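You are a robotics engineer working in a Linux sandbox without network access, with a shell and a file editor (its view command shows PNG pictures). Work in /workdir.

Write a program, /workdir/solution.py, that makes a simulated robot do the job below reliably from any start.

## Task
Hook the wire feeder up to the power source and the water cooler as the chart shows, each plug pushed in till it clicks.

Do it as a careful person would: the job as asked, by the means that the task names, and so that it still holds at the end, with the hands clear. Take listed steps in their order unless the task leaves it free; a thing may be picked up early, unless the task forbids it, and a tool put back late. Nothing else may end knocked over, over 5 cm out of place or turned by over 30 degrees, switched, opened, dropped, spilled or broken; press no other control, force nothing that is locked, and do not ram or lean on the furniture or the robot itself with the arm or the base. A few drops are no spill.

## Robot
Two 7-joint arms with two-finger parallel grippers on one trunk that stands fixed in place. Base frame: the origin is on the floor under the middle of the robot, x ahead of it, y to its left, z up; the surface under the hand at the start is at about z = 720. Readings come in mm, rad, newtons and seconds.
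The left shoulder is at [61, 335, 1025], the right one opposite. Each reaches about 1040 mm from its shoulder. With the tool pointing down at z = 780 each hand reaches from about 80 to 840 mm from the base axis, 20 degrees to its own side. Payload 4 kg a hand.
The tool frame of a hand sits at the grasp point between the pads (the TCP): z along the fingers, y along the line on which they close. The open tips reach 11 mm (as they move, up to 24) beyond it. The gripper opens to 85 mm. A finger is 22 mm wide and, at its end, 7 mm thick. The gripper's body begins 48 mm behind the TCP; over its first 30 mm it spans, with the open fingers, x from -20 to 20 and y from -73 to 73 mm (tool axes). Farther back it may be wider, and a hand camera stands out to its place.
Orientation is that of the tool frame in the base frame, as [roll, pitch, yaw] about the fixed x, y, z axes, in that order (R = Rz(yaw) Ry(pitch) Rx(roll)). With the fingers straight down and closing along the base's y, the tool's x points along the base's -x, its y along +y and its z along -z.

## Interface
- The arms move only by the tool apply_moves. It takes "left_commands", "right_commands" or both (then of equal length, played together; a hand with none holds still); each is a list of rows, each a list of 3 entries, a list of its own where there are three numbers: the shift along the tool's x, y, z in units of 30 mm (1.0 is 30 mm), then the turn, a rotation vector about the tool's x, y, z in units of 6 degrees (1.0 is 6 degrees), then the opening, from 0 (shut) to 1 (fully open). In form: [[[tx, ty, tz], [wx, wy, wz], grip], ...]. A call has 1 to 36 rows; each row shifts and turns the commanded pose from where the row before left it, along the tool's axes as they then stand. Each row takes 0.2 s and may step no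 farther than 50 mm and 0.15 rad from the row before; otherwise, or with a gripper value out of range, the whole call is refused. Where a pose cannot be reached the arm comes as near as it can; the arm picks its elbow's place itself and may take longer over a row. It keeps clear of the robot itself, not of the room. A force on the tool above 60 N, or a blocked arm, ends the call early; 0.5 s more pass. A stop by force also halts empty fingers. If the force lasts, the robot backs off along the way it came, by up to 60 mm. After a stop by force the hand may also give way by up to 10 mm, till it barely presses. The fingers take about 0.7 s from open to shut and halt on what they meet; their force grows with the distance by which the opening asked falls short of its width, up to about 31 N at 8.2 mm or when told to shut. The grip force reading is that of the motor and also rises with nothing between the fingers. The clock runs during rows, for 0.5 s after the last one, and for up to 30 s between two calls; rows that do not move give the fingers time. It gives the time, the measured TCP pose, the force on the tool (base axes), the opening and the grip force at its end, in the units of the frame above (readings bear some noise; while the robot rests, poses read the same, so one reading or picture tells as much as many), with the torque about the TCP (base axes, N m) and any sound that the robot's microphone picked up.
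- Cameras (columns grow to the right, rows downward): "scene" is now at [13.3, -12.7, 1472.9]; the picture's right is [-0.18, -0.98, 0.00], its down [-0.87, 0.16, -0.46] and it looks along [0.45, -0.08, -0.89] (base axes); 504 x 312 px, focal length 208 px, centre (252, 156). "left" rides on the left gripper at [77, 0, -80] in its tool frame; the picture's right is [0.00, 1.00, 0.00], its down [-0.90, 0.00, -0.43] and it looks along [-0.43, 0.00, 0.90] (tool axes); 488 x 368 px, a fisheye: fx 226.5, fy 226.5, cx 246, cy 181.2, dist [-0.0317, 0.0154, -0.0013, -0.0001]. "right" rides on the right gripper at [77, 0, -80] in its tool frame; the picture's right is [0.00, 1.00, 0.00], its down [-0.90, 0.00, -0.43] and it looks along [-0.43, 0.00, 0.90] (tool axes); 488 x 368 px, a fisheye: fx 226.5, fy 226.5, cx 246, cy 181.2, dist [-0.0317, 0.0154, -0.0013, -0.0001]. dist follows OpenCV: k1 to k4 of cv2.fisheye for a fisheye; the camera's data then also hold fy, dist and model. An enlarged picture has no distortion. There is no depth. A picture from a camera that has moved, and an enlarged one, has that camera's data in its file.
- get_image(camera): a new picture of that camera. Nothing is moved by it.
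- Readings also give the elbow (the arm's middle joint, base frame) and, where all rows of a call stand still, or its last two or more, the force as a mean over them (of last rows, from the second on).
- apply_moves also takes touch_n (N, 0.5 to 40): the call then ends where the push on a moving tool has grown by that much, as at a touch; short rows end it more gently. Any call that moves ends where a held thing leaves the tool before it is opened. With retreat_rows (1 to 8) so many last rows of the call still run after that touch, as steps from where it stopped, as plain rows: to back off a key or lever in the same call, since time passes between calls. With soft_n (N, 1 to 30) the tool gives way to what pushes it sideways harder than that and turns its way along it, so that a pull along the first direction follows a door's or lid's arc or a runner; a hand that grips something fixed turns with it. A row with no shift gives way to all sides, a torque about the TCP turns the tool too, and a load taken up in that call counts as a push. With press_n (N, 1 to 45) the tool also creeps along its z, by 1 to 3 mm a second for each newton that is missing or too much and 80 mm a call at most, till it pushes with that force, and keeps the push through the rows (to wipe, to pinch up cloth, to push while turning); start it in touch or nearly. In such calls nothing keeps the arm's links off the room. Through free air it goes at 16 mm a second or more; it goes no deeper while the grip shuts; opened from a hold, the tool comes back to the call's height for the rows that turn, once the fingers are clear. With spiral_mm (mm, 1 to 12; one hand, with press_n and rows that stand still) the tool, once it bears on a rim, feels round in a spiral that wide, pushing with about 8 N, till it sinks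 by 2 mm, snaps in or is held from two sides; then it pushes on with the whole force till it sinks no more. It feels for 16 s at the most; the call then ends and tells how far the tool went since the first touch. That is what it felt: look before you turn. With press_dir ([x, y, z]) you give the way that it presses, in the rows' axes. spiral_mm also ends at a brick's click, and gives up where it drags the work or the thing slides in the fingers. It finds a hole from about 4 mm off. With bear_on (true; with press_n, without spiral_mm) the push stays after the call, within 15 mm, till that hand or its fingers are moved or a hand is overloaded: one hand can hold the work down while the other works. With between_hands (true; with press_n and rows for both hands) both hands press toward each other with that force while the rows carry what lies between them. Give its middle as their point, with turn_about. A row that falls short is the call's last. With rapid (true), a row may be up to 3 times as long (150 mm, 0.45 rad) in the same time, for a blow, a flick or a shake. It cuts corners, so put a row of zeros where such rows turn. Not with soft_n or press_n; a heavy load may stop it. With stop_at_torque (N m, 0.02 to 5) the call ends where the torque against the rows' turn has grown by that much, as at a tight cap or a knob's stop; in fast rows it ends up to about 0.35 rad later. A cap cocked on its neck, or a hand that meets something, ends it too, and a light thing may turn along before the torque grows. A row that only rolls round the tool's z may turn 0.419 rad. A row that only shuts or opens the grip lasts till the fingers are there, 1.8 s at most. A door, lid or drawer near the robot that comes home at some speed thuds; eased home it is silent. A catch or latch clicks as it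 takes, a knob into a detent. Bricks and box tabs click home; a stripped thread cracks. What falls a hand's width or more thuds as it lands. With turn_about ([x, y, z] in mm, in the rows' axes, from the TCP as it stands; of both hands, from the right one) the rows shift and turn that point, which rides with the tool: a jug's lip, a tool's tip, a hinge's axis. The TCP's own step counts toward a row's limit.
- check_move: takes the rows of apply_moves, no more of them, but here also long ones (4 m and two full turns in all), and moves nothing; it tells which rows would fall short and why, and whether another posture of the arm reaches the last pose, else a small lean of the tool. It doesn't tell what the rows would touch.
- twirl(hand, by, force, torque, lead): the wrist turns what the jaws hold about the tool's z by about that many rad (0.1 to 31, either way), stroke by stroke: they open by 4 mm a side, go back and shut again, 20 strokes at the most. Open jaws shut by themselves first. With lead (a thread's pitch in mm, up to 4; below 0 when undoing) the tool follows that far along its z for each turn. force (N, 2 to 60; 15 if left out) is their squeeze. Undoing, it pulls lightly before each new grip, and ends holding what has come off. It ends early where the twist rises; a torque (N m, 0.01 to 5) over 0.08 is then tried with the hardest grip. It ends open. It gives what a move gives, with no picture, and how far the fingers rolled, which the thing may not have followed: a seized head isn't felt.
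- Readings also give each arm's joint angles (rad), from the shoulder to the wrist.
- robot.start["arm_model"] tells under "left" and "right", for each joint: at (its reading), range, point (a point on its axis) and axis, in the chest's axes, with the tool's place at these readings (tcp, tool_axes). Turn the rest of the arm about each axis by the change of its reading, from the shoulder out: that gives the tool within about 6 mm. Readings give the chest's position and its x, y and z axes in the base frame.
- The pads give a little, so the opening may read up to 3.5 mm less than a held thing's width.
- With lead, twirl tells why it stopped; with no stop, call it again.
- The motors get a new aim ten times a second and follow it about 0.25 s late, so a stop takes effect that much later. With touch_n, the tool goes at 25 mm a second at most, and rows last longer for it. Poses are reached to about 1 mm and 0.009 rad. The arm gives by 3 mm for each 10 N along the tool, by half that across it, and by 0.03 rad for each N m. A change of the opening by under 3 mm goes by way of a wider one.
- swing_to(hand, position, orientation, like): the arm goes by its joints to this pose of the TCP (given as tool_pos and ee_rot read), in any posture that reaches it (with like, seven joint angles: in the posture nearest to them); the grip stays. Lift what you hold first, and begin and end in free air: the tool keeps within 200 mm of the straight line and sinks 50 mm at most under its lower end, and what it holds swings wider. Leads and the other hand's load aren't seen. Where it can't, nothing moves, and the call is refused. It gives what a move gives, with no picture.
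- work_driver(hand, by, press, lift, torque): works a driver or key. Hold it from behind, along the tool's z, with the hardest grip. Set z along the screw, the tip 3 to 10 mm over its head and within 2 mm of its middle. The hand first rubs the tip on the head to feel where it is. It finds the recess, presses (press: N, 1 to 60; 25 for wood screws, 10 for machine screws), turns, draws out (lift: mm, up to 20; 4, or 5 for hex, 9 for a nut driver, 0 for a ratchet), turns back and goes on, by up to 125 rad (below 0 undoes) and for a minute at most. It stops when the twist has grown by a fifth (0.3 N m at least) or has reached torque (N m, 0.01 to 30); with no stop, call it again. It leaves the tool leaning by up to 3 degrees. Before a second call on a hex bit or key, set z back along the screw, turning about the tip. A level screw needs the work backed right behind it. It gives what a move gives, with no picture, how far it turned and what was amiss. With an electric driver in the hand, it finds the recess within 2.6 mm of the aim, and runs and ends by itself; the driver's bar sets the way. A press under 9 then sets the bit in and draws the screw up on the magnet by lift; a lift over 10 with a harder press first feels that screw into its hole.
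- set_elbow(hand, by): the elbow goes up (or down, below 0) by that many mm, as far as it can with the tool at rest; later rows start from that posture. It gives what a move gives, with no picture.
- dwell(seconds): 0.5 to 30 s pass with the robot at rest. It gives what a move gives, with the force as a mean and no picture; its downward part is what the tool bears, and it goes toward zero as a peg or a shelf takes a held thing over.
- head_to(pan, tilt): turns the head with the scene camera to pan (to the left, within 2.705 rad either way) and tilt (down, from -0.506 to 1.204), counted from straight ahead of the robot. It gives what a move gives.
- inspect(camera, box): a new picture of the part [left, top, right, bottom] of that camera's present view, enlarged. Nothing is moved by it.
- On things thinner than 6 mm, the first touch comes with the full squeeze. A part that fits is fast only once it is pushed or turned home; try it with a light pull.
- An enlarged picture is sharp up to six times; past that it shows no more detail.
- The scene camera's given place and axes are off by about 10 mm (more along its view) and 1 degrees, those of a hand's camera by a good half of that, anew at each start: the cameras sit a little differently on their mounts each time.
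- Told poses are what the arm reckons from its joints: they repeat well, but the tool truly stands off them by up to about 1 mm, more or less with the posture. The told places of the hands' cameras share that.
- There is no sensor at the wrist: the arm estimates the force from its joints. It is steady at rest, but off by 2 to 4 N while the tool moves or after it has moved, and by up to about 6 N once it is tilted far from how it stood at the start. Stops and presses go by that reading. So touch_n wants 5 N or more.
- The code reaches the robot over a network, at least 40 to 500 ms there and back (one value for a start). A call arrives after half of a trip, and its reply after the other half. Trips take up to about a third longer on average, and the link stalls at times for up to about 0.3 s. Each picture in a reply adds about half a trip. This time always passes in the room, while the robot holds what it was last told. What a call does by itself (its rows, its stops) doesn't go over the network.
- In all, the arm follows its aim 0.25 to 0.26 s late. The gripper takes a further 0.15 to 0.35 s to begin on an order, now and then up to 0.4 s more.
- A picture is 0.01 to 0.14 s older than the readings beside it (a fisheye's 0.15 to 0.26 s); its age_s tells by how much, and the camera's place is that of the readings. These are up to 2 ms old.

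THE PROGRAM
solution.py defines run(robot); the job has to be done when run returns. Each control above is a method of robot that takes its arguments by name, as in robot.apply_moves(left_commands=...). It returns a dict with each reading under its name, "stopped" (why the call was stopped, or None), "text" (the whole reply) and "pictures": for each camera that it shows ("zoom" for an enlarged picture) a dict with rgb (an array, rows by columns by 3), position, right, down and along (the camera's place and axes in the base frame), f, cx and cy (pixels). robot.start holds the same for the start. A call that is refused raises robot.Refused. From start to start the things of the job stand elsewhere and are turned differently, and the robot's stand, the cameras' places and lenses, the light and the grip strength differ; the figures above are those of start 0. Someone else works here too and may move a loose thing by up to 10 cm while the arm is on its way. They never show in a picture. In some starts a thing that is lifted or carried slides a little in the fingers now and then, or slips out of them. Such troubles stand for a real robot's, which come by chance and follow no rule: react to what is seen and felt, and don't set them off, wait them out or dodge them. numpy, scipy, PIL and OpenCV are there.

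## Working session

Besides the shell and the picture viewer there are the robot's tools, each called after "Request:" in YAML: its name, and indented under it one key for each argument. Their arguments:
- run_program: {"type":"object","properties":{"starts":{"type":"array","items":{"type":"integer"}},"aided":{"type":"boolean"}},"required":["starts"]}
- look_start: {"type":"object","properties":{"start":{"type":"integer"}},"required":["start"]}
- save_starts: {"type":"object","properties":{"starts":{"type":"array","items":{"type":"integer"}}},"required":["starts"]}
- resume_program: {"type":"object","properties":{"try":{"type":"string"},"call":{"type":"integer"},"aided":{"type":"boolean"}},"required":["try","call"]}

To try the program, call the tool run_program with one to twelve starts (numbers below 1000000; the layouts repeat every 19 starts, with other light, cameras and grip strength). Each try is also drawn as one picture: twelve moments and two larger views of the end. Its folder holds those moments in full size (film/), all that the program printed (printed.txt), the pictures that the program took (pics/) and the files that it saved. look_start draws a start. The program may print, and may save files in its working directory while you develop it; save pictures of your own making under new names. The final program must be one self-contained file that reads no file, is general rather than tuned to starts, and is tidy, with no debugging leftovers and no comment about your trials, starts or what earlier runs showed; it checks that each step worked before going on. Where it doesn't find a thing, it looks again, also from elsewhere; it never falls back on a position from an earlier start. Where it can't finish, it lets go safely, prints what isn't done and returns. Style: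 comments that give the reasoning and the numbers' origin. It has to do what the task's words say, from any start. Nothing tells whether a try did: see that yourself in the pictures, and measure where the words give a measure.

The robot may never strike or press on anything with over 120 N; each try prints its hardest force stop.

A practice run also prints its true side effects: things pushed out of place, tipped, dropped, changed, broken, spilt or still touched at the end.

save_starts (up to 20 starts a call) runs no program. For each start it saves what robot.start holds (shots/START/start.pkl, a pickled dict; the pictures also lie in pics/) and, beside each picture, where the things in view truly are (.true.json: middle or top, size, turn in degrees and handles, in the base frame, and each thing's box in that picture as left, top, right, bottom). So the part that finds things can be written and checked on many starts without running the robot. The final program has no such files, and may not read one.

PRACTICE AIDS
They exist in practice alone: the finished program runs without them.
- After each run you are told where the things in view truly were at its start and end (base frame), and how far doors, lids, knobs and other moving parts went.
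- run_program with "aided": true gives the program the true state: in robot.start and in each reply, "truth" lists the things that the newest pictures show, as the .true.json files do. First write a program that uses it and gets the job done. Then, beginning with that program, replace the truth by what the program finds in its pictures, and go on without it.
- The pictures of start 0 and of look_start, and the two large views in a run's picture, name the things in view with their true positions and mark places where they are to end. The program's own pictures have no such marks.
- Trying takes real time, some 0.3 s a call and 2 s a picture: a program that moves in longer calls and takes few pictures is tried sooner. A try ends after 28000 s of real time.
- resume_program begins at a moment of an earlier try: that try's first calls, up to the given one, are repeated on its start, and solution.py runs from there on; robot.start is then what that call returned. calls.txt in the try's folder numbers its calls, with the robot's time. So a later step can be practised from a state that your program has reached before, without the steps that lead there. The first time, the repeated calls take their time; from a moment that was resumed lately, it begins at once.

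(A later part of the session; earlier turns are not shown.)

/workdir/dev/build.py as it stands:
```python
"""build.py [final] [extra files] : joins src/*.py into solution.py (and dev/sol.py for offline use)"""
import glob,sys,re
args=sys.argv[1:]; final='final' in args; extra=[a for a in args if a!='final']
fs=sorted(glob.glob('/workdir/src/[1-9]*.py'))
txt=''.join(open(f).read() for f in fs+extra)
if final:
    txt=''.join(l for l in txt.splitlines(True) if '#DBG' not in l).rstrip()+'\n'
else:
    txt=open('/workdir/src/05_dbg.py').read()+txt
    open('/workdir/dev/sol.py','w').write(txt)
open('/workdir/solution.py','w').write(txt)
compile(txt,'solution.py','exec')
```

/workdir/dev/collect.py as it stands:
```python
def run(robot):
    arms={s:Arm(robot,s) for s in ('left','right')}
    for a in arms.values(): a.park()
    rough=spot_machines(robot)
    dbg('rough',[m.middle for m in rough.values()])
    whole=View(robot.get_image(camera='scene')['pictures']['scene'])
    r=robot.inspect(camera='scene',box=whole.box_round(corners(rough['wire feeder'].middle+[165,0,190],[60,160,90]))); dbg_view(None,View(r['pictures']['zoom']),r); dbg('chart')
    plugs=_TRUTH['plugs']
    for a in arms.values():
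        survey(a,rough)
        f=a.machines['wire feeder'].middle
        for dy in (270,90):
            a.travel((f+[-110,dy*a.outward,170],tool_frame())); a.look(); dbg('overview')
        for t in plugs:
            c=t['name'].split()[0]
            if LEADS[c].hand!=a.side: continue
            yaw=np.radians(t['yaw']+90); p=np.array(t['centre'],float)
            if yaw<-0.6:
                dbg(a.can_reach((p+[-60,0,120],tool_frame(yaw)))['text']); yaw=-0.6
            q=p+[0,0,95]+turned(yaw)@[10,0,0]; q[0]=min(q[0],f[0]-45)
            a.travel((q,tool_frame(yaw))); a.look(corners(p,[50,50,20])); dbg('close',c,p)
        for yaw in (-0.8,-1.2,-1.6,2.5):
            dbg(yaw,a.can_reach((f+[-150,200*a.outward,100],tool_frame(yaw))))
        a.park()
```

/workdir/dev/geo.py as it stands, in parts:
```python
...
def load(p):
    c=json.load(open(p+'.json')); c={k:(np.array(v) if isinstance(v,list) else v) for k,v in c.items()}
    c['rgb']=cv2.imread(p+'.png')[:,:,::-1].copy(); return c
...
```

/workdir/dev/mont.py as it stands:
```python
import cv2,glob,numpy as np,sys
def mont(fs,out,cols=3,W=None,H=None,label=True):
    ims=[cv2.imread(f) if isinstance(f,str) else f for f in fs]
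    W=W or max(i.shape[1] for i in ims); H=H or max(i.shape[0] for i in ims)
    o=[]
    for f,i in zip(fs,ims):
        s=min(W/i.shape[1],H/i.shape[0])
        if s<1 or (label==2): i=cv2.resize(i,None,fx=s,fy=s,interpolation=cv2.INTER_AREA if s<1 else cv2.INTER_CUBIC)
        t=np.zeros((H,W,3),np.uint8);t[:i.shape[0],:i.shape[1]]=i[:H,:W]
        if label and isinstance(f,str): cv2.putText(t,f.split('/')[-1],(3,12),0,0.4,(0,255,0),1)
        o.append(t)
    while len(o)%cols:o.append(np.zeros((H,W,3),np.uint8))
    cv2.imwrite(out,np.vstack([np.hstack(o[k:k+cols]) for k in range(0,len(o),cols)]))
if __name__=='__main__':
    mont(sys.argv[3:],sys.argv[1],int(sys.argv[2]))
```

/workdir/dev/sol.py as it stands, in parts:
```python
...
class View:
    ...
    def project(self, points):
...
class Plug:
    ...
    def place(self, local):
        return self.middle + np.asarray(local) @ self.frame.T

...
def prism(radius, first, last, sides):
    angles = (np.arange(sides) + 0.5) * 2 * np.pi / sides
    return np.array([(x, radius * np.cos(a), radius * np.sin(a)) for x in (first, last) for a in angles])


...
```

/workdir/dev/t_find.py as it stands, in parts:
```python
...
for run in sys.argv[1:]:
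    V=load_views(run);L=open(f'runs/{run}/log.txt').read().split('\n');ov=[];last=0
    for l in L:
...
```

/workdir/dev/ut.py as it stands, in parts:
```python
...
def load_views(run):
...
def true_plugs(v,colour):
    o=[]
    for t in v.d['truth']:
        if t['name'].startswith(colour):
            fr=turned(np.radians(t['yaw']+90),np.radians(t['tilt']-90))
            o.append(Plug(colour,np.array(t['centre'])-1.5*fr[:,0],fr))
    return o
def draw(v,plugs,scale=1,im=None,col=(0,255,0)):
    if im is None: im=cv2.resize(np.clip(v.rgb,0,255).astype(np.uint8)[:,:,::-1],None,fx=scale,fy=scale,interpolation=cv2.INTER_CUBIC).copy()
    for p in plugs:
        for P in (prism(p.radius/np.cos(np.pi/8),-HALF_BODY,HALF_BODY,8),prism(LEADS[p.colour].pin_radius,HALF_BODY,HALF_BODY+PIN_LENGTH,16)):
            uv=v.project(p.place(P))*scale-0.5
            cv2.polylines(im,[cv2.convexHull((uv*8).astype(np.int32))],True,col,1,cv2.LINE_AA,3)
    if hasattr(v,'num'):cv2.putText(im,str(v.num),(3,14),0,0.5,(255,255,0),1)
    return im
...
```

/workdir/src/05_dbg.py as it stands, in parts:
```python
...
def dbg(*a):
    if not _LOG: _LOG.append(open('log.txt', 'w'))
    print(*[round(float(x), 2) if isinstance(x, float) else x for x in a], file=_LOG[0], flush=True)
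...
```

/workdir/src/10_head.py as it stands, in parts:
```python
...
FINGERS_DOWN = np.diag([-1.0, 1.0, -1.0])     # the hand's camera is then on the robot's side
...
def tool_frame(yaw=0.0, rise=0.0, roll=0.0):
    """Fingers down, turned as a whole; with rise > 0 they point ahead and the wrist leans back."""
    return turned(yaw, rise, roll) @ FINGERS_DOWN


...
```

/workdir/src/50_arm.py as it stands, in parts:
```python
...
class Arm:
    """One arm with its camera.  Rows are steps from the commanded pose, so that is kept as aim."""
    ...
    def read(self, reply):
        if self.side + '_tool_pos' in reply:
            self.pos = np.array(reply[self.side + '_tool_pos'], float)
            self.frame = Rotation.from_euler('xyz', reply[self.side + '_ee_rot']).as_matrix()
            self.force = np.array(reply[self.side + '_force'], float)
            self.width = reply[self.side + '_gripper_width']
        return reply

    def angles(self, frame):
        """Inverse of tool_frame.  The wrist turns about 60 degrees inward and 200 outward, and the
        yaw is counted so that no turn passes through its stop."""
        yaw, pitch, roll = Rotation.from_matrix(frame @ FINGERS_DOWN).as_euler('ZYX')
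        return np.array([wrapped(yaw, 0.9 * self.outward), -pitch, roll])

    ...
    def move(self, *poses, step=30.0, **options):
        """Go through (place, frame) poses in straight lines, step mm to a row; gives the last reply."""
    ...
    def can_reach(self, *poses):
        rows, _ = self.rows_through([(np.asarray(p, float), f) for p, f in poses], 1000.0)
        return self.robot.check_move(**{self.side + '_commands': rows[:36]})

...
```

View /workdir/v/b.png

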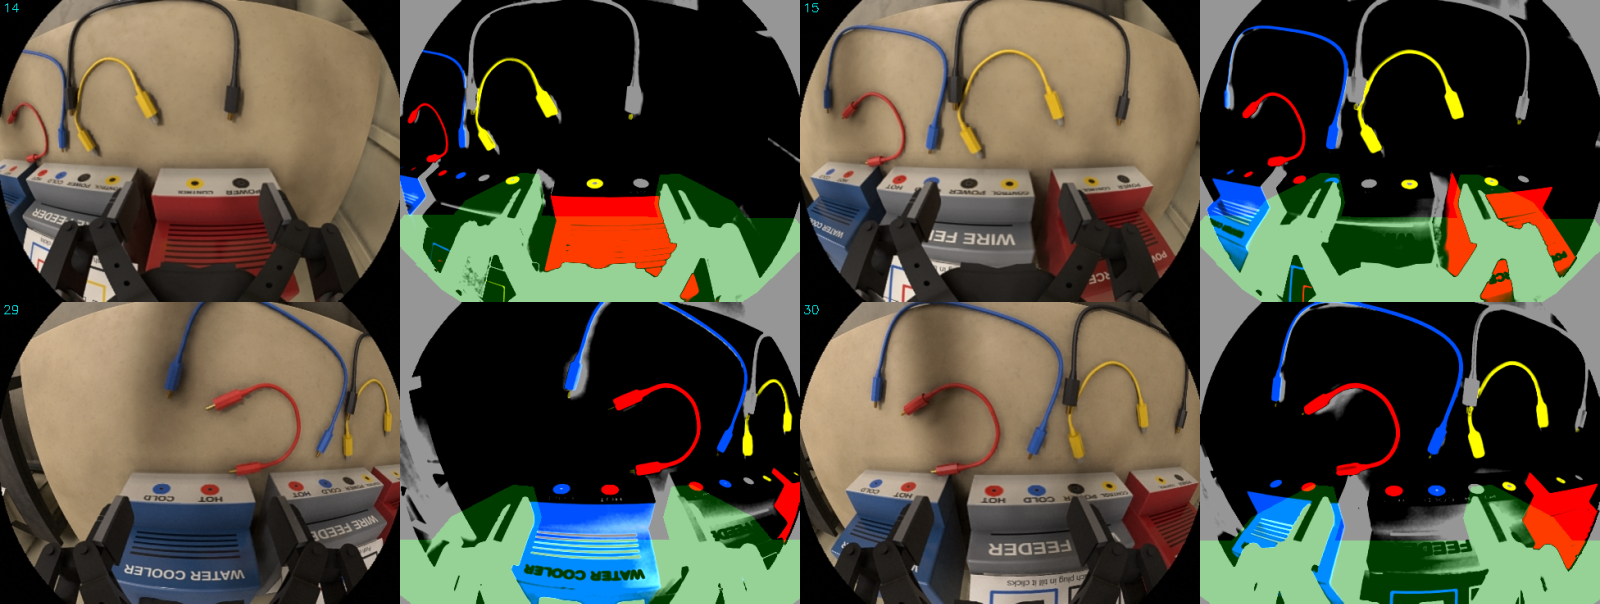

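```bash
cd /workdir; python3 - <<'E'
p='dev/collect.py';s=open(p).read()
s=s.replace('''            if yaw<-0.6:
                dbg(a.can_reach((p+[-60,0,120],tool_frame(yaw)))['text']); yaw=-0.6
''','').replace('''        for yaw in (-0.8,-1.2,-1.6,2.5):
            dbg(yaw,a.can_reach((f+[-150,200*a.outward,100],tool_frame(yaw))))
''','')
open(p,'w').write(s)
E
python3 dev/build.py dev/collect.py
```

```text
(no output)
```

Request:
run_program:
  starts: [22,25,33,34,31,20]
  aided: true

```text
start 22: the program ran to its end; ended at 96 s after 72 calls; force stops 0; side effects: none; picture: runs/008_start22/film.png
truly, at the start (base frame, mm): black power lead middle [522.0, 203.0, 727.0]; black power lead plug middle [657.0, 348.0, 731.0], turned -93.0 degrees; black power lead plug middle [647.0, 44.0, 731.0], turned -93.0 degrees; yellow control lead middle [518.0, 153.0, 724.0]; yellow control lead plug middle [558.0, 256.0, 730.0], turned -65.0 degrees; yellow control lead plug middle [625.0, 127.0, 730.0], turned -59.0 degrees; blue hose middle [492.0, -111.0, 724.0]; blue hose plug middle [553.0, -302.0, 729.0], turned -113.0 degrees; blue hose plug middle [670.0, -20.0, 729.0], turned -113.0 degrees; red hose middle [480.0, -135.0, 725.0]; red hose plug middle [552.0, -222.0, 729.0], turned -97.0 degrees; red hose plug middle [571.0, -68.0, 729.0], turned -97.0 degrees; hook-up chart middle [865.0, 24.0, 960.0], turned -90.0 degrees
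truly, at the end (base frame, mm): black power lead middle [522.0, 203.0, 727.0]; black power lead plug middle [657.0, 348.0, 731.0], turned -93.0 degrees; black power lead plug middle [647.0, 44.0, 731.0], turned -93.0 degrees; yellow control lead middle [518.0, 153.0, 724.0]; yellow control lead plug middle [558.0, 256.0, 730.0], turned -65.0 degrees; yellow control lead plug middle [625.0, 127.0, 730.0], turned -59.0 degrees; blue hose middle [492.0, -111.0, 724.0]; blue hose plug middle [553.0, -302.0, 729.0], turned -113.0 degrees; blue hose plug middle [670.0, -20.0, 729.0], turned -113.0 degrees; red hose middle [480.0, -135.0, 725.0]; red hose plug middle [552.0, -222.0, 729.0], turned -97.0 degrees; red hose plug middle [571.0, -68.0, 729.0], turned -97.0 degrees

start 25: the program ran to its end; ended at 94 s after 72 calls; force stops 0; side effects: none; picture: runs/008_start25/film.png
truly, at the start (base frame, mm): black power lead middle [345.0, 167.0, 725.0]; black power lead plug middle [465.0, 327.0, 731.0], turned -87.0 degrees; black power lead plug middle [484.0, 23.0, 731.0], turned -87.0 degrees; yellow control lead middle [396.0, 202.0, 724.0]; yellow control lead plug middle [504.0, 234.0, 730.0], turned -117.0 degrees; yellow control lead plug middle [434.0, 96.0, 730.0], turned -117.0 degrees; blue hose middle [443.0, -145.0, 724.0]; blue hose plug middle [572.0, -290.0, 729.0], turned -91.0 degrees; blue hose plug middle [576.0, 15.0, 729.0], turned -90.0 degrees; red hose middle [497.0, -102.0, 725.0]; red hose plug middle [583.0, -176.0, 729.0], turned -87.0 degrees; red hose plug middle [574.0, -21.0, 729.0], turned -87.0 degrees; hook-up chart middle [781.0, 23.0, 960.0], turned -93.0 degrees
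truly, at the end (base frame, mm): black power lead middle [345.0, 167.0, 725.0]; black power lead plug middle [465.0, 327.0, 731.0], turned -87.0 degrees; black power lead plug middle [484.0, 23.0, 731.0], turned -87.0 degrees; yellow control lead middle [396.0, 202.0, 724.0]; yellow control lead plug middle [504.0, 234.0, 730.0], turned -117.0 degrees; yellow control lead plug middle [434.0, 96.0, 730.0], turned -117.0 degrees; blue hose middle [443.0, -145.0, 724.0]; blue hose plug middle [572.0, -290.0, 729.0], turned -91.0 degrees; blue hose plug middle [576.0, 15.0, 729.0], turned -90.0 degrees; red hose middle [497.0, -102.0, 725.0]; red hose plug middle [583.0, -176.0, 729.0], turned -87.0 degrees; red hose plug middle [574.0, -21.0, 729.0], turned -87.0 degrees

start 33: the program crashed; ended at 19 s after 16 calls; force stops 0; side effects: none; picture: runs/008_start33/film.png
truly, at the start (base frame, mm): black power lead middle [351.0, 236.0, 727.0]; black power lead plug middle [484.0, 396.0, 731.0], turned -87.0 degrees; black power lead plug middle [476.0, 90.0, 731.0], turned -85.0 degrees; yellow control lead middle [335.0, 141.0, 724.0]; yellow control lead plug middle [432.0, 197.0, 730.0], turned -103.0 degrees; yellow control lead plug middle [398.0, 45.0, 730.0], turned -106.0 degrees; blue hose middle [378.0, -137.0, 724.0]; blue hose plug middle [496.0, -300.0, 729.0], turned -95.0 degrees; blue hose plug middle [520.0, 4.0, 729.0], turned -95.0 degrees; red hose middle [409.0, -157.0, 725.0]; red hose plug middle [495.0, -230.0, 729.0], turned -87.0 degrees; red hose plug middle [487.0, -75.0, 729.0], turned -87.0 degrees; hook-up chart middle [770.0, 45.0, 960.0], turned -94.0 degrees
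truly, at the end (base frame, mm): black power lead middle [351.0, 236.0, 727.0]; black power lead plug middle [484.0, 396.0, 731.0], turned -87.0 degrees; black power lead plug middle [476.0, 90.0, 731.0], turned -85.0 degrees; yellow control lead middle [335.0, 141.0, 724.0]; yellow control lead plug middle [432.0, 197.0, 730.0], turned -103.0 degrees; yellow control lead plug middle [398.0, 45.0, 730.0], turned -106.0 degrees; blue hose middle [378.0, -137.0, 724.0]; blue hose plug middle [496.0, -300.0, 729.0], turned -95.0 degrees; blue hose plug middle [520.0, 4.0, 729.0], turned -95.0 degrees; red hose middle [409.0, -157.0, 725.0]; red hose plug middle [495.0, -230.0, 729.0], turned -87.0 degrees; red hose plug middle [487.0, -75.0, 729.0], turned -87.0 degrees; hook-up chart middle [770.0, 45.0, 960.0], turned -94.0 degrees
Traceback (most recent call last):
  File "solution.py", line 725, in run
    survey(a,rough)
    ~~~~~~^^^^^^^^^
  File "solution.py", line 707, in survey
    look_at(*station)
    ~~~~~~~^^^^^^^^^^
  File "solution.py", line 688, in look_at
    arm.travel((pair + turned(yaw) @ [-back, 0, up], tool_frame(yaw, rise)), step=40)
    ~~~~~~~~~~^^^^^^^^^^^^^^^^^^^^^^^^^^^^^^^^^^^^^^^^^^^^^^^^^^^^^^^^^^^^^^^^^^^^^^^
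  File "solution.py", line 611, in travel
    raise Trouble(f'the {self.side} hand ended {miss:.0f} mm short: {reply["stopped"]}')
<run_path>.Trouble: the left hand ended 21 mm short: None

start 34: the program ran to its end; ended at 82 s after 73 calls; force stops 0; side effects: none; picture: runs/008_start34/film.png
truly, at the start (base frame, mm): black power lead middle [253.0, 165.0, 721.0]; black power lead plug middle [385.0, 315.0, 731.0], turned -91.0 degrees; black power lead plug middle [379.0, 10.0, 731.0], turned -91.0 degrees; yellow control lead middle [385.0, 173.0, 724.0]; yellow control lead plug middle [473.0, 244.0, 730.0], turned -94.0 degrees; yellow control lead plug middle [461.0, 90.0, 730.0], turned -94.0 degrees; blue hose middle [374.0, -177.0, 724.0]; blue hose plug middle [514.0, -321.0, 729.0], turned -86.0 degrees; blue hose plug middle [493.0, -17.0, 729.0], turned -86.0 degrees; red hose middle [333.0, -117.0, 731.0]; red hose plug middle [392.0, -209.0, 730.0], turned -103.0 degrees; red hose plug middle [433.0, -75.0, 730.0], turned -112.0 degrees; hook-up chart middle [722.0, 29.0, 960.0], turned -89.0 degrees
truly, at the end (base frame, mm): black power lead middle [253.0, 165.0, 721.0]; black power lead plug middle [385.0, 315.0, 731.0], turned -91.0 degrees; black power lead plug middle [379.0, 10.0, 731.0], turned -91.0 degrees; yellow control lead middle [385.0, 173.0, 724.0]; yellow control lead plug middle [473.0, 244.0, 730.0], turned -94.0 degrees; yellow control lead plug middle [461.0, 90.0, 730.0], turned -94.0 degrees; blue hose middle [374.0, -177.0, 724.0]; blue hose plug middle [514.0, -321.0, 729.0], turned -86.0 degrees; blue hose plug middle [493.0, -17.0, 729.0], turned -86.0 degrees; red hose middle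 [333.0, -117.0, 731.0]; red hose plug middle [392.0, -209.0, 730.0], turned -103.0 degrees; red hose plug middle [433.0, -75.0, 730.0], turned -112.0 degrees

start 31: the program ran to its end; ended at 92 s after 76 calls; force stops 0; side effects: none; picture: runs/008_start31/film.png
truly, at the start (base frame, mm): black power lead middle [518.0, 257.0, 727.0]; black power lead plug middle [641.0, 418.0, 731.0], turned -86.0 degrees; black power lead plug middle [653.0, 114.0, 731.0], turned -86.0 degrees; yellow control lead middle [503.0, 281.0, 724.0]; yellow control lead plug middle [604.0, 332.0, 730.0], turned -107.0 degrees; yellow control lead plug middle [561.0, 183.0, 730.0], turned -107.0 degrees; blue hose middle [482.0, -93.0, 724.0]; blue hose plug middle [609.0, -248.0, 729.0], turned -91.0 degrees; blue hose plug middle [615.0, 57.0, 729.0], turned -91.0 degrees; red hose middle [556.0, -139.0, 725.0]; red hose plug middle [664.0, -170.0, 729.0], turned -62.0 degrees; red hose plug middle [593.0, -33.0, 729.0], turned -63.0 degrees; hook-up chart middle [890.0, 72.0, 960.0], turned -93.0 degrees
truly, at the end (base frame, mm): black power lead middle [518.0, 257.0, 727.0]; black power lead plug middle [641.0, 418.0, 731.0], turned -86.0 degrees; black power lead plug middle [653.0, 114.0, 731.0], turned -86.0 degrees; yellow control lead middle [503.0, 281.0, 724.0]; yellow control lead plug middle [604.0, 332.0, 730.0], turned -107.0 degrees; yellow control lead plug middle [561.0, 183.0, 730.0], turned -107.0 degrees; blue hose middle [482.0, -93.0, 724.0]; blue hose plug middle [609.0, -248.0, 729.0], turned -91.0 degrees; blue hose plug middle [615.0, 57.0, 729.0], turned -91.0 degrees; red hose middle [556.0, -139.0, 725.0]; red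 hose plug middle [664.0, -170.0, 729.0], turned -62.0 degrees; red hose plug middle [593.0, -33.0, 729.0], turned -63.0 degrees

start 20: the program ran to its end; ended at 83 s after 73 calls; force stops 0; side effects: none; picture: runs/008_start20/film.png
truly, at the start (base frame, mm): black power lead middle [401.0, 228.0, 725.0]; black power lead plug middle [518.0, 390.0, 731.0], turned -85.0 degrees; black power lead plug middle [543.0, 86.0, 731.0], turned -85.0 degrees; yellow control lead middle [461.0, 255.0, 724.0]; yellow control lead plug middle [563.0, 303.0, 730.0], turned -108.0 degrees; yellow control lead plug middle [514.0, 156.0, 730.0], turned -108.0 degrees; blue hose middle [409.0, -173.0, 724.0]; blue hose plug middle [560.0, -304.0, 729.0], turned -81.0 degrees; blue hose plug middle [514.0, -2.0, 729.0], turned -81.0 degrees; red hose middle [421.0, -123.0, 725.0]; red hose plug middle [498.0, -205.0, 729.0], turned -94.0 degrees; red hose plug middle [508.0, -51.0, 729.0], turned -94.0 degrees; hook-up chart middle [764.0, 37.0, 960.0], turned -89.0 degrees
truly, at the end (base frame, mm): black power lead middle [401.0, 228.0, 725.0]; black power lead plug middle [518.0, 390.0, 731.0], turned -85.0 degrees; black power lead plug middle [543.0, 86.0, 731.0], turned -85.0 degrees; yellow control lead middle [461.0, 255.0, 724.0]; yellow control lead plug middle [563.0, 303.0, 730.0], turned -108.0 degrees; yellow control lead plug middle [514.0, 156.0, 730.0], turned -108.0 degrees; blue hose middle [409.0, -173.0, 724.0]; blue hose plug middle [560.0, -304.0, 729.0], turned -81.0 degrees; blue hose plug middle [514.0, -2.0, 729.0], turned -81.0 degrees; red hose middle [421.0, -123.0, 725.0]; red hose plug middle [498.0, -205.0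, 729.0], turned -94.0 degrees; red hose plug middle [508.0, -51.0, 729.0], turned -94.0 degrees
```

```bash
cd /workdir; grep -h -E '^(survey|rough)' runs/008*/log.txt | sed 's/array//g' | cut -c1-200
cat > dev/t_col.py <<'E'
from ut import *
import glob
S={}
for run in [r.split('/')[1] for r in sorted(glob.glob('runs/00[78]*'))]:
    V=load_views(run);L=open(f'runs/{run}/log.txt').read().split('\n')
    for l in L:
        if l.startswith('      view'):last=int(l.split()[1])
        if l.startswith('close'):
            c=l.split()[1];v=V[last]
            pt=np.array(eval(','.join(l[l.index('['):].replace('[ ','[').split())))
            p=min(true_plugs(v,c),key=lambda p:np.linalg.norm(p.middle-pt))
            rgb = cv2.GaussianBlur(v.rgb, (0, 0), 0.7) + 3.0
            r, g, b = rgb[::3, ::3].reshape(-1, 3).T
            tan = (g / r > 0.70) & (g / r < 0.97) & (b / r > 0.42) & (b / r < 0.80) & (r > 0.4 * np.percentile(r, 95))
            pixels = np.c_[r, g, b][tan];bench = np.median(pixels / pixels[:, :1], axis=0) * np.percentile(pixels[:, 0], 65)
            q=rgb/bench
            def mask(rad,l):
                m=np.zeros(rgb.shape[:2],np.uint8);cv2.fillConvexPoly(m,cv2.convexHull(v.project(p.place(prism(rad,-l,l,16))).astype(np.int32)),1);return m>0
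            S.setdefault(c,[]).append(q[mask(p.radius-3,17)][::7])
            o=q[mask(p.radius+14,21)&~mask(p.radius+3.5,45)]
            o=o[(abs(o[:,1]/o[:,0]-0.95)<0.2)&(o[:,2]/o[:,0]<1.5)&(o[:,0]<0.55)]
            S.setdefault('shadow',[]).append(o[::3])
ims=[]
cols=dict(shadow=(0,160,0),black=(255,255,255),yellow=(0,255,255),red=(0,0,255),blue=(255,100,0))
im=np.zeros((500,1500,3),np.uint8)
for c in cols:
    q=np.vstack(S[c]);r,g,b=q.T
    print(c,len(q),'r',np.percentile(r,[1,50,99]),'g/r',np.percentile(g/r,[1,10,50,90,99]),'b/r',np.percentile(b/r,[1,10,50,90,99]),'b/g',np.percentile(b/g,[1,10,50,90,99]))
q=np.vstack(S['shadow'])
for lo,hi in [(0,.2),(.2,.3),(.3,.4),(.4,.55)]:
    k=(q[:,0]>lo)&(q[:,0]<hi);print(lo,k.sum(),np.percentile(q[k,2]/q[k,0],[10,50,90,99]))
print([ (np.median(x[:,0]).round(2),np.median(x[:,2]/x[:,0]).round(2)) for x in S['black']])
E
python3 dev/t_col.py
```

```text
rough [([622., 370., 770.]), ([630.,  70., 770.]), ([ 634., -230.,  770.])]
survey left [ 5.1  -4.32 -6.11 -0.01 -0.    0.  ] 34 [(([612.81, 353.62, 767.84]), 0.008377492464362745), (([612.61,  52.8 , 767.84]), 0.04516985889123065)]
survey right [-4.57 -0.42 11.29 -0.   -0.    0.  ] 30 [(([613.59,  56.1 , 769.92]), -0.1118030882449308), (([ 612.81, -244.11,  769.92]), -0.030048171678057515)]
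rough [([736., 316., 770.]), ([734.,   8., 770.]), ([ 732., -300.,  770.])]
survey left [ 0.07 -1.67 -7.28 -0.01  0.    0.01] 37 [(([715.53, 303.5 , 771.82]), -0.00493250133231849), (([715.61,   3.71, 771.82]), -0.03044609136286856)]
survey right [-3.39  3.02 -5.47  0.01  0.01  0.01] 37 [(([714.18,   3.12, 769.47]), -0.1413287178162379), (([ 713.15, -296.68,  769.47]), -0.20156373666157618)]
rough [([616., 304., 770.]), ([616.,  10., 770.]), ([ 618., -288.,  770.])]
survey left [-0.26  5.38 -3.43  0.01 -0.    0.01] 37 [(([614.83, 306.31, 770.92]), -0.09996606501571557), (([614.92,   6.26, 770.92]), -0.06880076920938015)]
survey right [ 3.41 -1.28  4.47 -0.   -0.01 -0.01] 35 [(([615.93,   6.81, 773.09]), 0.17515167293586623), (([ 616.62, -293.16,  773.09]), 0.11966453859796371)]
rough [([708., 362., 770.]), ([704.,  68., 770.]), ([ 700., -224.,  770.])]
survey left [2.35 3.84 8.97 0.01 0.   0.01] 33 [(([715.1 , 355.32, 770.03]), -0.3255221428909284), (([714.29,  55.75, 770.03]), -0.08244279564222079)]
survey right [ -1.07   1.98 -10.97  -0.     0.    -0.01] 36 [(([717.27,  55.4 , 769.95]), 0.18835522238701133), (([ 718.06, -245.08,  769.95]), 0.132882077147335)]
rough [([614., 346., 770.]), ([616.,  52., 770.]), ([ 618., -248.,  770.])]
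rough [([572., 308., 770.]), ([574.,   0., 770.]), ([ 576., -310.,  770.])]
survey left [ 3.11  4.29  7.97  0.01 -0.    0.01] 38 [(([566.36, 305.28, 772.48]), 0.0005970120926894448), (([566.66,   5.3 , 772.48]), -0.0480775455293361)]
survey right [ 1.28 -0.08 -5.5  -0.01  0.    0.  ] 36 [(([566.28,   4.97, 770.06]), 0.10763126437249709), (([ 566.79, -295.28,  770.06]), 0.22579729443115645)]
shadow 21589 r [0.15 0.43 0.55] g/r [0.87 0.9  0.96 1.   1.11] b/r [0.61 0.71 0.9  1.04 1.44] b/g [0.7  0.78 0.94 1.07 1.3 ]
black 16788 r [0.21 0.29 0.37] g/r [0.97 1.01 1.07 1.1  1.13] b/r [0.97 1.08 1.31 1.38 1.43] b/g [0.97 1.06 1.22 1.27 1.3 ]
yellow 10618 r [0.85 1.32 1.5 ] g/r [0.85 0.87 0.93 0.94 0.99] b/r [0.12 0.2  0.24 0.29 0.41] b/g [0.14 0.22 0.26 0.31 0.42]
red 10422 r [0.76 1.11 1.33] g/r [0.27 0.32 0.34 0.36 0.51] b/r [0.27 0.33 0.36 0.39 0.63] b/g [0.92 1.   1.07 1.12 1.23]
blue 11528 r [0.22 0.32 0.4 ] g/r [1.58 1.76 1.89 1.98 2.1 ] b/r [3.31 3.99 4.45 4.75 5.3 ] b/g [2.07 2.25 2.36 2.41 2.53]
0 899 [0.72 1.03 1.39 1.48]
0.2 2183 [0.82 1.06 1.38 1.47]
0.3 5984 [0.67 0.75 1.   1.44]
0.4 12523 [0.82 0.91 1.   1.06]
[(0.28, 1.35), (0.29, 1.35), (0.29, 1.33), (0.26, 1.29), (0.29, 1.31), (0.27, 1.32), (0.3, 1.31), (0.3, 1.32), (0.29, 1.31), (0.31, 1.33), (0.29, 1.29), (0.28, 1.29), (0.33, 1.35), (0.27, 1.29)]
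```

```bash
cd /workdir; tail -8 runs/008_start33/log.txt | cut -c1-150; python3 - <<'E'
import sys;sys.path.insert(0,'dev')
from ut import *
import glob
ims=[draw(load_views(r.split('/')[1])[4],[]) for r in sorted(glob.glob('runs/00[78]*'))]
ims+=[cv2.imread(f) for f in ['runs/008_start33/film/11_19s.png'] if glob.glob(f)]
mont(ims,'v/a.png',5,320,200)
E
ls runs/008_start33/film
```

```text
chart
      mv 12s l [513.7 346.3 879.6] [ 0.1 -0.   0.1] F [-0.7  0.5  2.8] w 85.1   
      view 5
      mv 15s l [515.6 122.5 879.8] [0.1 0.1 0.3] F [-0.8  0.3  3.7] w 85.1   
      view 6
      mv 16s l [556.8 123.2 815.3] [ 0.  -0.1  0.1] F [-0.8  1.5  2.9] w 85.1   
      view 7
      mv 19s l [552.3  95.4 829.6] [19.8  0.2 -0.1] F [0.  1.7 3.3] w 85.1   
00_0s.png
01_0s.png
02_5s.png
03_5s.png
04_7s.png
05_7s.png
06_9s.png
07_9s.png
08_15s.png
09_15s.png
10_19s.png
11_19s.png
```

View /workdir/v/a.png

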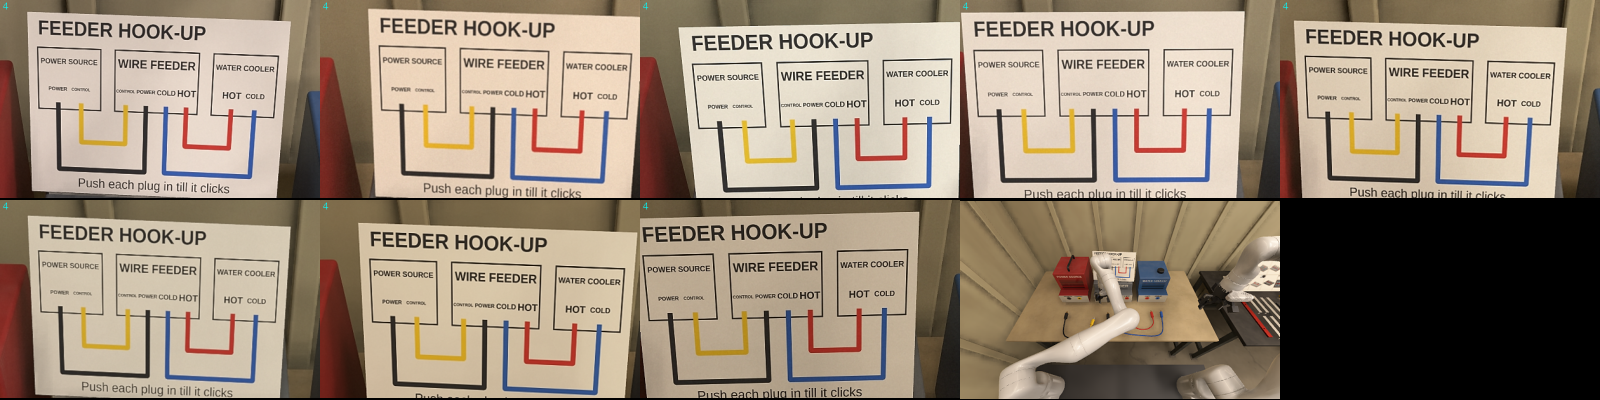

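```bash
cd /workdir; python3 -c "
import pickle,numpy as np
np.set_printoptions(precision=2,suppress=True,linewidth=200)
for i in range(19):
    d=pickle.load(open(f'shots/{i}/start.pkl','rb'))
    print(i,np.array(d['left_joint angles']),np.array(d['left_elbow']).round(),np.array(d['right_joint angles']),np.array(d['right_elbow']).round())
"; python3 dev/mont.py v/a.png 3 runs/008_start33/film/{00_0s,04_7s,11_19s}.png
```

```text
0 [ 0.2   0.41 -0.51  1.45  0.2   1.33  2.42] [ 224.  304. 1412.] [-0.73  0.59 -1.44  1.51  0.59  1.54  2.44] [ 224. -493. 1377.]
1 [ 0.84  0.23  1.03  1.57 -0.2   1.45 -2.94] [ 135.  260. 1433.] [-0.13  0.55 -0.82  1.3   0.39  1.45  2.49] [ 271. -366. 1387.]
2 [ 0.37  0.41 -0.35  1.19  0.13  1.56  2.45] [ 216.  275. 1412.] [ 0.61  0.5   1.21  1.5  -0.46  1.46 -2.54] [ 234. -220. 1392.]
3 [-0.53  0.44 -1.05  1.44  0.38  1.48  2.63] [ 205.  425. 1408.] [-0.06  0.36 -0.73  1.5   0.24  1.38  2.45] [ 204. -345. 1420.]
4 [-0.16  0.13 -0.53  1.53  0.07  1.5   2.77] [ 110.  344. 1442.] [ 0.12  0.38 -0.56  1.45  0.2   1.38  2.45] [ 212. -318. 1417.]
5 [-0.22  0.45 -0.7   1.49  0.29  1.31  2.63] [ 232.  376. 1406.] [-0.07  0.53 -0.71  1.31  0.34  1.43  2.53] [ 266. -352. 1391.]
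6 [-0.02  0.24 -0.53  1.49  0.12  1.45  2.62] [ 156.  338. 1434.] [-0.43  0.57 -1.08  1.52  0.51  1.36  2.45] [ 258. -432. 1382.]
7 [-0.    0.28 -0.59  1.42  0.16  1.48  2.56] [ 175.  337. 1430.] [-0.18  0.52 -0.83  1.33  0.38  1.44  2.51] [ 262. -374. 1391.]
8 [-0.38  0.41 -0.82  1.51  0.3   1.36  2.68] [ 209.  397. 1413.] [-0.06  0.33 -0.7   1.49  0.21  1.4   2.49] [ 192. -344. 1424.]
9 [-0.17  0.58 -0.85  1.4   0.44  1.36  2.45] [ 282.  376. 1380.] [-0.24  0.29 -0.85  1.44  0.21  1.51  2.53] [ 170. -364. 1430.]
10 [-0.09  0.3  -0.69  1.51  0.2   1.39  2.52] [ 181.  347. 1427.] [-0.62  0.59 -1.26  1.58  0.57  1.39  2.44] [ 241. -470. 1378.]
11 [ 0.39  0.42 -0.3   1.36  0.12  1.39  2.46] [ 218.  272. 1410.] [ 2.09 -0.69  1.34  1.65  0.67  1.65  2.4 ] [ 199. -553. 1353.]
12 [-0.58  0.31 -0.9   1.44  0.24  1.51  2.82] [ 158.  403. 1427.] [ 0.02  0.37 -0.66  1.47  0.23  1.38  2.45] [ 207. -334. 1419.]
13 [ 0.22  0.36 -0.46  1.32  0.15  1.5   2.48] [ 203.  304. 1420.] [-0.76  0.5  -1.38  1.43  0.49  1.6   2.57] [ 196. -472. 1397.]
14 [-0.12  0.36 -0.48  1.42  0.16  1.41  2.78] [ 202.  353. 1420.] [ 0.18  0.38 -0.51  1.38  0.18  1.43  2.46] [ 210. -309. 1417.]
15 [-0.    0.23 -0.51  1.47  0.11  1.47  2.63] [ 153.  336. 1435.] [-0.06  0.34 -0.72  1.46  0.22  1.43  2.47] [ 195. -345. 1423.]
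16 [ 0.15  0.29 -0.42  1.44  0.12  1.44  2.57] [ 178.  318. 1428.] [-0.63  0.57 -1.27  1.57  0.56  1.41  2.46] [ 235. -470. 1381.]
17 [-0.05  0.29 -0.66  1.41  0.18  1.51  2.54] [ 175.  343. 1429.] [-0.43  0.58 -1.11  1.5   0.53  1.39  2.43] [ 264. -433. 1379.]
18 [ 2.32 -0.76  1.35  1.51  0.76  1.77  2.27] [ 262.  532. 1333.] [ 0.05  0.37 -0.64  1.44  0.22  1.41  2.45] [ 207. -329. 1419.]
```

View /workdir/v/a.png

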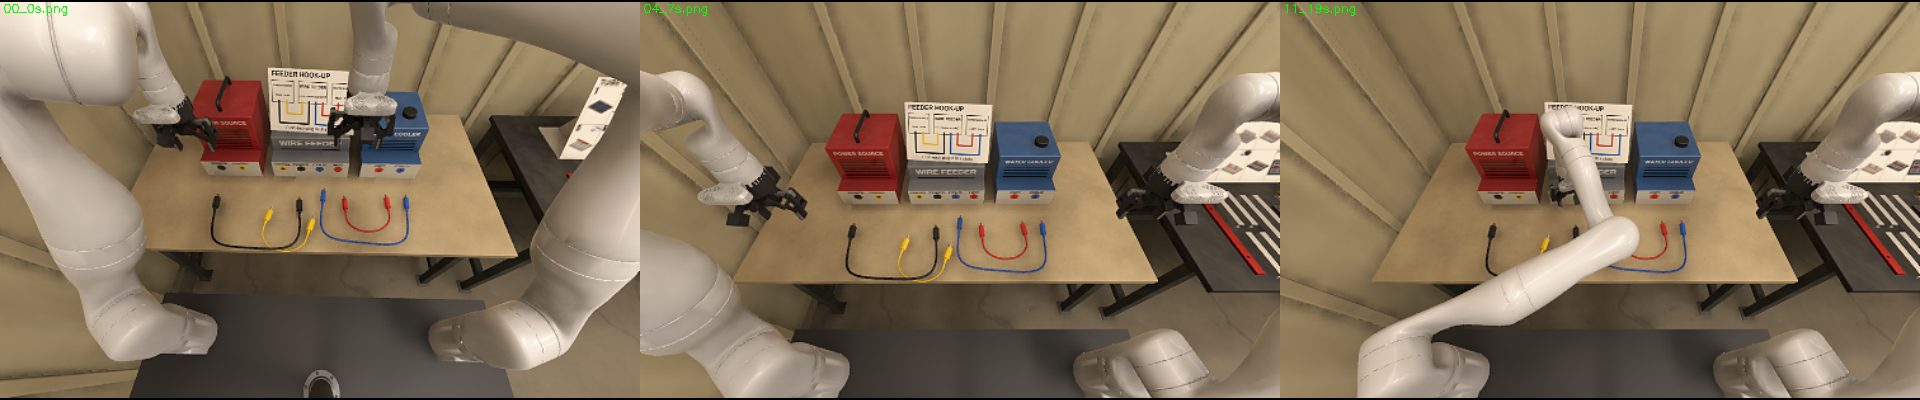

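```bash
cd /workdir; cat > dev/posture.py <<'E'
def run(robot):
    arms={s:Arm(robot,s) for s in ('left','right')}
    def J(a,r,tag): dbg(tag,a.side,np.array(r[a.side+'_joint angles']),np.array(r[a.side+'_elbow']).round(),a.pos,np.degrees(a.angles(a.frame)).round(),r['time'],r['stopped'])
    def swing(a,p,like,fr=tool_frame()):
        try:
            r=robot.swing_to(hand=a.side,position=[float(x) for x in p],orientation=Rotation.from_matrix(fr).as_euler('xyz').tolist(),like=like)
        except robot.Refused as e:
            dbg('refused',a.side,e); return False
        a.read(r);a.aim_pos,a.aim_frame=a.pos,a.frame;J(a,r,'swung');return True
    for a in arms.values():
        o=a.outward
        J(a,robot.start,'start')
        a.angles=lambda fr:np.array(Rotation.from_matrix(fr @ FINGERS_DOWN).as_euler('ZYX'))*[1,-1,1]
        a.move(([380,350*o,1080],tool_frame()))
        like=[-0.7,0.5,-1.1,1.6,0.5-np.pi,-1.4,2.6-np.pi]
        if not swing(a,[380,400*o,1080],like):
            swing(a,[380,400*o,1080],[-0.7,0.5,-1.1,1.6,0.5,1.4,2.6]); swing(a,[380,400*o,1080],like)
    for a in arms.values():
        o=a.outward
        for p,yaw,rise in [([450,400,900],0,0),([500,420,830],-1.5,0),([500,420,830],1.5,0),([400,0,830],2.5,0),([400,-60,830],-2.3,0),([500,-60,830],0,0.4),([500,380,830],0,0.4),([340,200,800],0,0),([450,450,990],0,0)]:
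            r=a.move((np.array(p)*[1,o,1],tool_frame(yaw*o,rise)),step=40);J(a,r,f'{p} {yaw} {rise}')
E
python3 dev/build.py dev/posture.py
```

```text
(no output)
```

Request:
run_program:
  starts: [33,18]
  aided: true

```text
start 33: the program ran to its end; ended at 109 s after 26 calls; force stops 0; side effects: none; picture: runs/009_start33/film.png
truly, at the start (base frame, mm): black power lead middle [351.0, 236.0, 727.0]; black power lead plug middle [484.0, 396.0, 731.0], turned -87.0 degrees; black power lead plug middle [476.0, 90.0, 731.0], turned -85.0 degrees; yellow control lead middle [335.0, 141.0, 724.0]; yellow control lead plug middle [432.0, 197.0, 730.0], turned -103.0 degrees; yellow control lead plug middle [398.0, 45.0, 730.0], turned -106.0 degrees; blue hose middle [378.0, -137.0, 724.0]; blue hose plug middle [496.0, -300.0, 729.0], turned -95.0 degrees; blue hose plug middle [520.0, 4.0, 729.0], turned -95.0 degrees; red hose middle [409.0, -157.0, 725.0]; red hose plug middle [495.0, -230.0, 729.0], turned -87.0 degrees; red hose plug middle [487.0, -75.0, 729.0], turned -87.0 degrees; hook-up chart middle [770.0, 45.0, 960.0], turned -94.0 degrees
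truly, at the end (base frame, mm): black power lead middle [351.0, 236.0, 727.0]; black power lead plug middle [484.0, 396.0, 731.0], turned -87.0 degrees; black power lead plug middle [476.0, 90.0, 731.0], turned -85.0 degrees; yellow control lead middle [335.0, 141.0, 724.0]; yellow control lead plug middle [432.0, 197.0, 730.0], turned -103.0 degrees; yellow control lead plug middle [398.0, 45.0, 730.0], turned -106.0 degrees; blue hose middle [378.0, -137.0, 724.0]; blue hose plug middle [496.0, -300.0, 729.0], turned -95.0 degrees; blue hose plug middle [520.0, 4.0, 729.0], turned -95.0 degrees; red hose middle [409.0, -157.0, 725.0]; red hose plug middle [495.0, -230.0, 729.0], turned -87.0 degrees; red hose plug middle [487.0, -75.0, 729.0], turned -87.0 degrees

start 18: the program ran to its end; ended at 96 s after 24 calls; force stops 0; side effects: none; picture: runs/009_start18/film.png
truly, at the start (base frame, mm): black power lead middle [353.0, 196.0, 725.0]; black power lead plug middle [437.0, 362.0, 731.0], turned -72.0 degrees; black power lead plug middle [530.0, 72.0, 731.0], turned -73.0 degrees; yellow control lead middle [403.0, 183.0, 724.0]; yellow control lead plug middle [451.0, 285.0, 730.0], turned -69.0 degrees; yellow control lead plug middle [508.0, 141.0, 730.0], turned -69.0 degrees; blue hose middle [277.0, -89.0, 723.0]; blue hose plug middle [393.0, -252.0, 729.0], turned -95.0 degrees; blue hose plug middle [419.0, 52.0, 729.0], turned -95.0 degrees; red hose middle [383.0, -105.0, 725.0]; red hose plug middle [477.0, -168.0, 729.0], turned -80.0 degrees; red hose plug middle [451.0, -15.0, 729.0], turned -81.0 degrees; hook-up chart middle [739.0, 54.0, 960.0], turned -88.0 degrees
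truly, at the end (base frame, mm): black power lead middle [353.0, 196.0, 725.0]; black power lead plug middle [437.0, 362.0, 731.0], turned -72.0 degrees; black power lead plug middle [530.0, 72.0, 731.0], turned -73.0 degrees; yellow control lead middle [403.0, 183.0, 724.0]; yellow control lead plug middle [451.0, 285.0, 730.0], turned -69.0 degrees; yellow control lead plug middle [508.0, 141.0, 730.0], turned -69.0 degrees; blue hose middle [277.0, -89.0, 723.0]; blue hose plug middle [393.0, -252.0, 729.0], turned -95.0 degrees; blue hose plug middle [419.0, 52.0, 729.0], turned -95.0 degrees; red hose middle [383.0, -105.0, 725.0]; red hose plug middle [477.0, -168.0, 729.0], turned -80.0 degrees; red hose plug middle [451.0, -15.0, 729.0], turned -81.0 degrees
```

```bash
cd /workdir; grep -h -v '^      ' runs/009_start33/log.txt | tr -s ' ' | cut -c1-260;  grep -h -E '^(start|swung|refused)' runs/009_start18/log.txt | tr -s ' '| cut -c1-260
```

```text
start left [ 0.62 0.48 1.04 1.6 -0.42 1.31 -2.66] [ 227. 222. 1396.] [ 498.1 357.9 1002.3] [ 0. -0. 0.] 0.0 None
refused left it found no way there; nothing moved
swung left [-1.36 0.45 -1.65 1.68 0.45 1.51 2.82] [ 84. 505. 1407.] [ 380.1 399.9 1080.3] [-0. -0. 0.] 19.9 None
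refused left it found no way there; nothing moved
start right [ 0.32 0.41 -0.4 1.31 0.16 1.45 2.44] [ 220. -284. 1411.] [ 453.2 -77.2 1065.3] [ 0. -0. 0.] 0.0 None
swung right [-1.33 0.23 -1.35 1.68 -2.92 -1.42 -0.04] [ 71. -418. 1436.] [ 380.6 -400.2 1080.2] [ 0. -0. -0.] 35.2 None
[450, 400, 900] 0 0 left [-0.95 0.75 -1.25 1.87 0.79 1.14 2.54] [ 216. 565. 1337.] [449.4 399.6 899.1] [-0. -0. 0.] 37.2 None
[500, 420, 830] -1.5 0 left [-0.82 1.61 -2.06 1.83 1.48 2.05 3.06] [ 336. 648. 1015.] [480.9 412.2 855.8] [-53. 0. 0.] 40.3 None
[500, 420, 830] 1.5 0 left [-0.94 1.15 -1.53 1.82 1.17 1.44 0.24] [ 275. 646. 1202.] [480.7 412.2 855.9] [118. 0. 0.] 46.0 None
[400, 0, 830] 2.5 0 left [ 0.18 1.22 -1.19 0.89 1.06 1.52 -0.9 ] [ 448. 269. 1177.] [619.8 5. 856.3] [175. -0. 0.] 49.8 None
[400, -60, 830] -2.3 0 left [ 0.31 1.44 -1.78 0.63 1.67 1.84 2.97] [ 460. 214. 1086.] [631.8 -23.6 855.5] [-44. -2. 1.] 58.4 None
[500, -60, 830] 0 0.4 left [ 0.38 1.35 -1.36 0.54 1.57 1.91 0.84] [ 444. 189. 1123.] [653.1 57.2 867.8] [84. 22. -1.] 63.4 None
[500, 380, 830] 0 0.4 left [ 0.38 0.98 -1.34 2.03 0.89 1.49 -0.51] [ 385. 212. 1265.] [218.1 105.8 854.2] [85. 23. -0.] 67.2 None
[340, 200, 800] 0 0 left [ 0.27 1.18 -1.35 1.55 1.17 1.37 -0.07] [ 435. 236. 1191.] [381. -69.7 825.6] [84. -0. -0.] 70.2 None
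[450, 450, 990] 0 0 left [ 0.08 0.67 -1.9 1.98 0.64 1.45 -0.49] [ 317. 324. 1358.] [ 142.3 64. 1013.8] [84. -0. -0.] 72.8 None
[450, 400, 900] 0 0 right [-0.84 0.59 -0.99 1.87 -2.56 -1. -0.4 ] [ 207. -508. 1377.] [ 449.7 -398.7 900. ] [ 0. -0. 0.] 74.7 None
[500, 420, 830] -1.5 0 right [-0.87 0.98 -1.2 1.78 -2.13 -1.15 0.83] [ 275. -601. 1264.] [ 499.6 -419. 830.8] [86. 0. 0.] 77.9 None
[500, 420, 830] 1.5 0 right [-0.53 0.66 -0.49 1.79 -2.73 -0.79 -1.67] [ 278. -464. 1359.] [ 499.8 -419.4 830.9] [-86. -0. 0.] 83.5 None
[400, 0, 830] 2.5 0 right [ 0.56 0.6 -0.11 1.81 -3.06 -0.74 -3.06] [ 263. -208. 1373.] [416.4 -63. 830.9] [-134. -0. -0.] 86.5 None
[400, -60, 830] -2.3 0 right [ 0.09 1.05 -1.26 1.69 -2.08 -1.24 0.84] [ 422. -306. 1238.] [407.5 -4.7 832.4] [141. 0. -0.] 95.6 None
[500, -60, 830] 0 0.4 right [ 0.41 0.74 -0.56 1.77 -2.02 -0.68 -1.54] [ 321. -223. 1337.] [506.7 11.3 832.2] [ 8. 23. 0.] 100.8 None
[500, 380, 830] 0 0.4 right [-0.81 0.75 -0.8 1.94 -2.12 -0.41 -0.5 ] [ 251. -541. 1335.] [ 572.4 -423.9 830. ] [ 9. 23. 0.] 103.8 None
[340, 200, 800] 0 0 right [-0.41 0.66 -0.82 2.19 -2.3 -0.64 -0.87] [ 291. -438. 1359.] [ 386.9 -270.5 800.7] [ 9. -0. 0.] 106.2 None
[450, 450, 990] 0 0 right [-0.89 0.72 -1.04 1.34 -2.53 -1.42 0.02] [ 226. -549. 1343.] [ 533.5 -501.5 988.6] [ 9. -0. 0.] 108.8 None
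start left [ 2.32 -0.76 1.35 1.51 0.76 1.77 2.27] [ 262. 532. 1333.] [ 457.1 294.3 1090.9] [ 0. -0. -0.] 0.0 None
swung left [-1.36 0.23 -1.36 1.68 -2.92 -1.41 -0.04] [ 69. 418. 1436.] [ 379.7 400.6 1079.8] [-0. 0. 0.] 14.6 None
start right [ 0.05 0.37 -0.64 1.44 0.22 1.41 2.45] [ 207. -329. 1419.] [ 441.9 -125.3 1059.6] [ 0. 0. -0.] 0.0 None
swung right [-1.33 0.23 -1.36 1.68 -2.91 -1.42 -0.04] [ 71. -420. 1436.] [ 380.8 -400. 1080.1] [ 0. -0. -0.] 30.0 None
```

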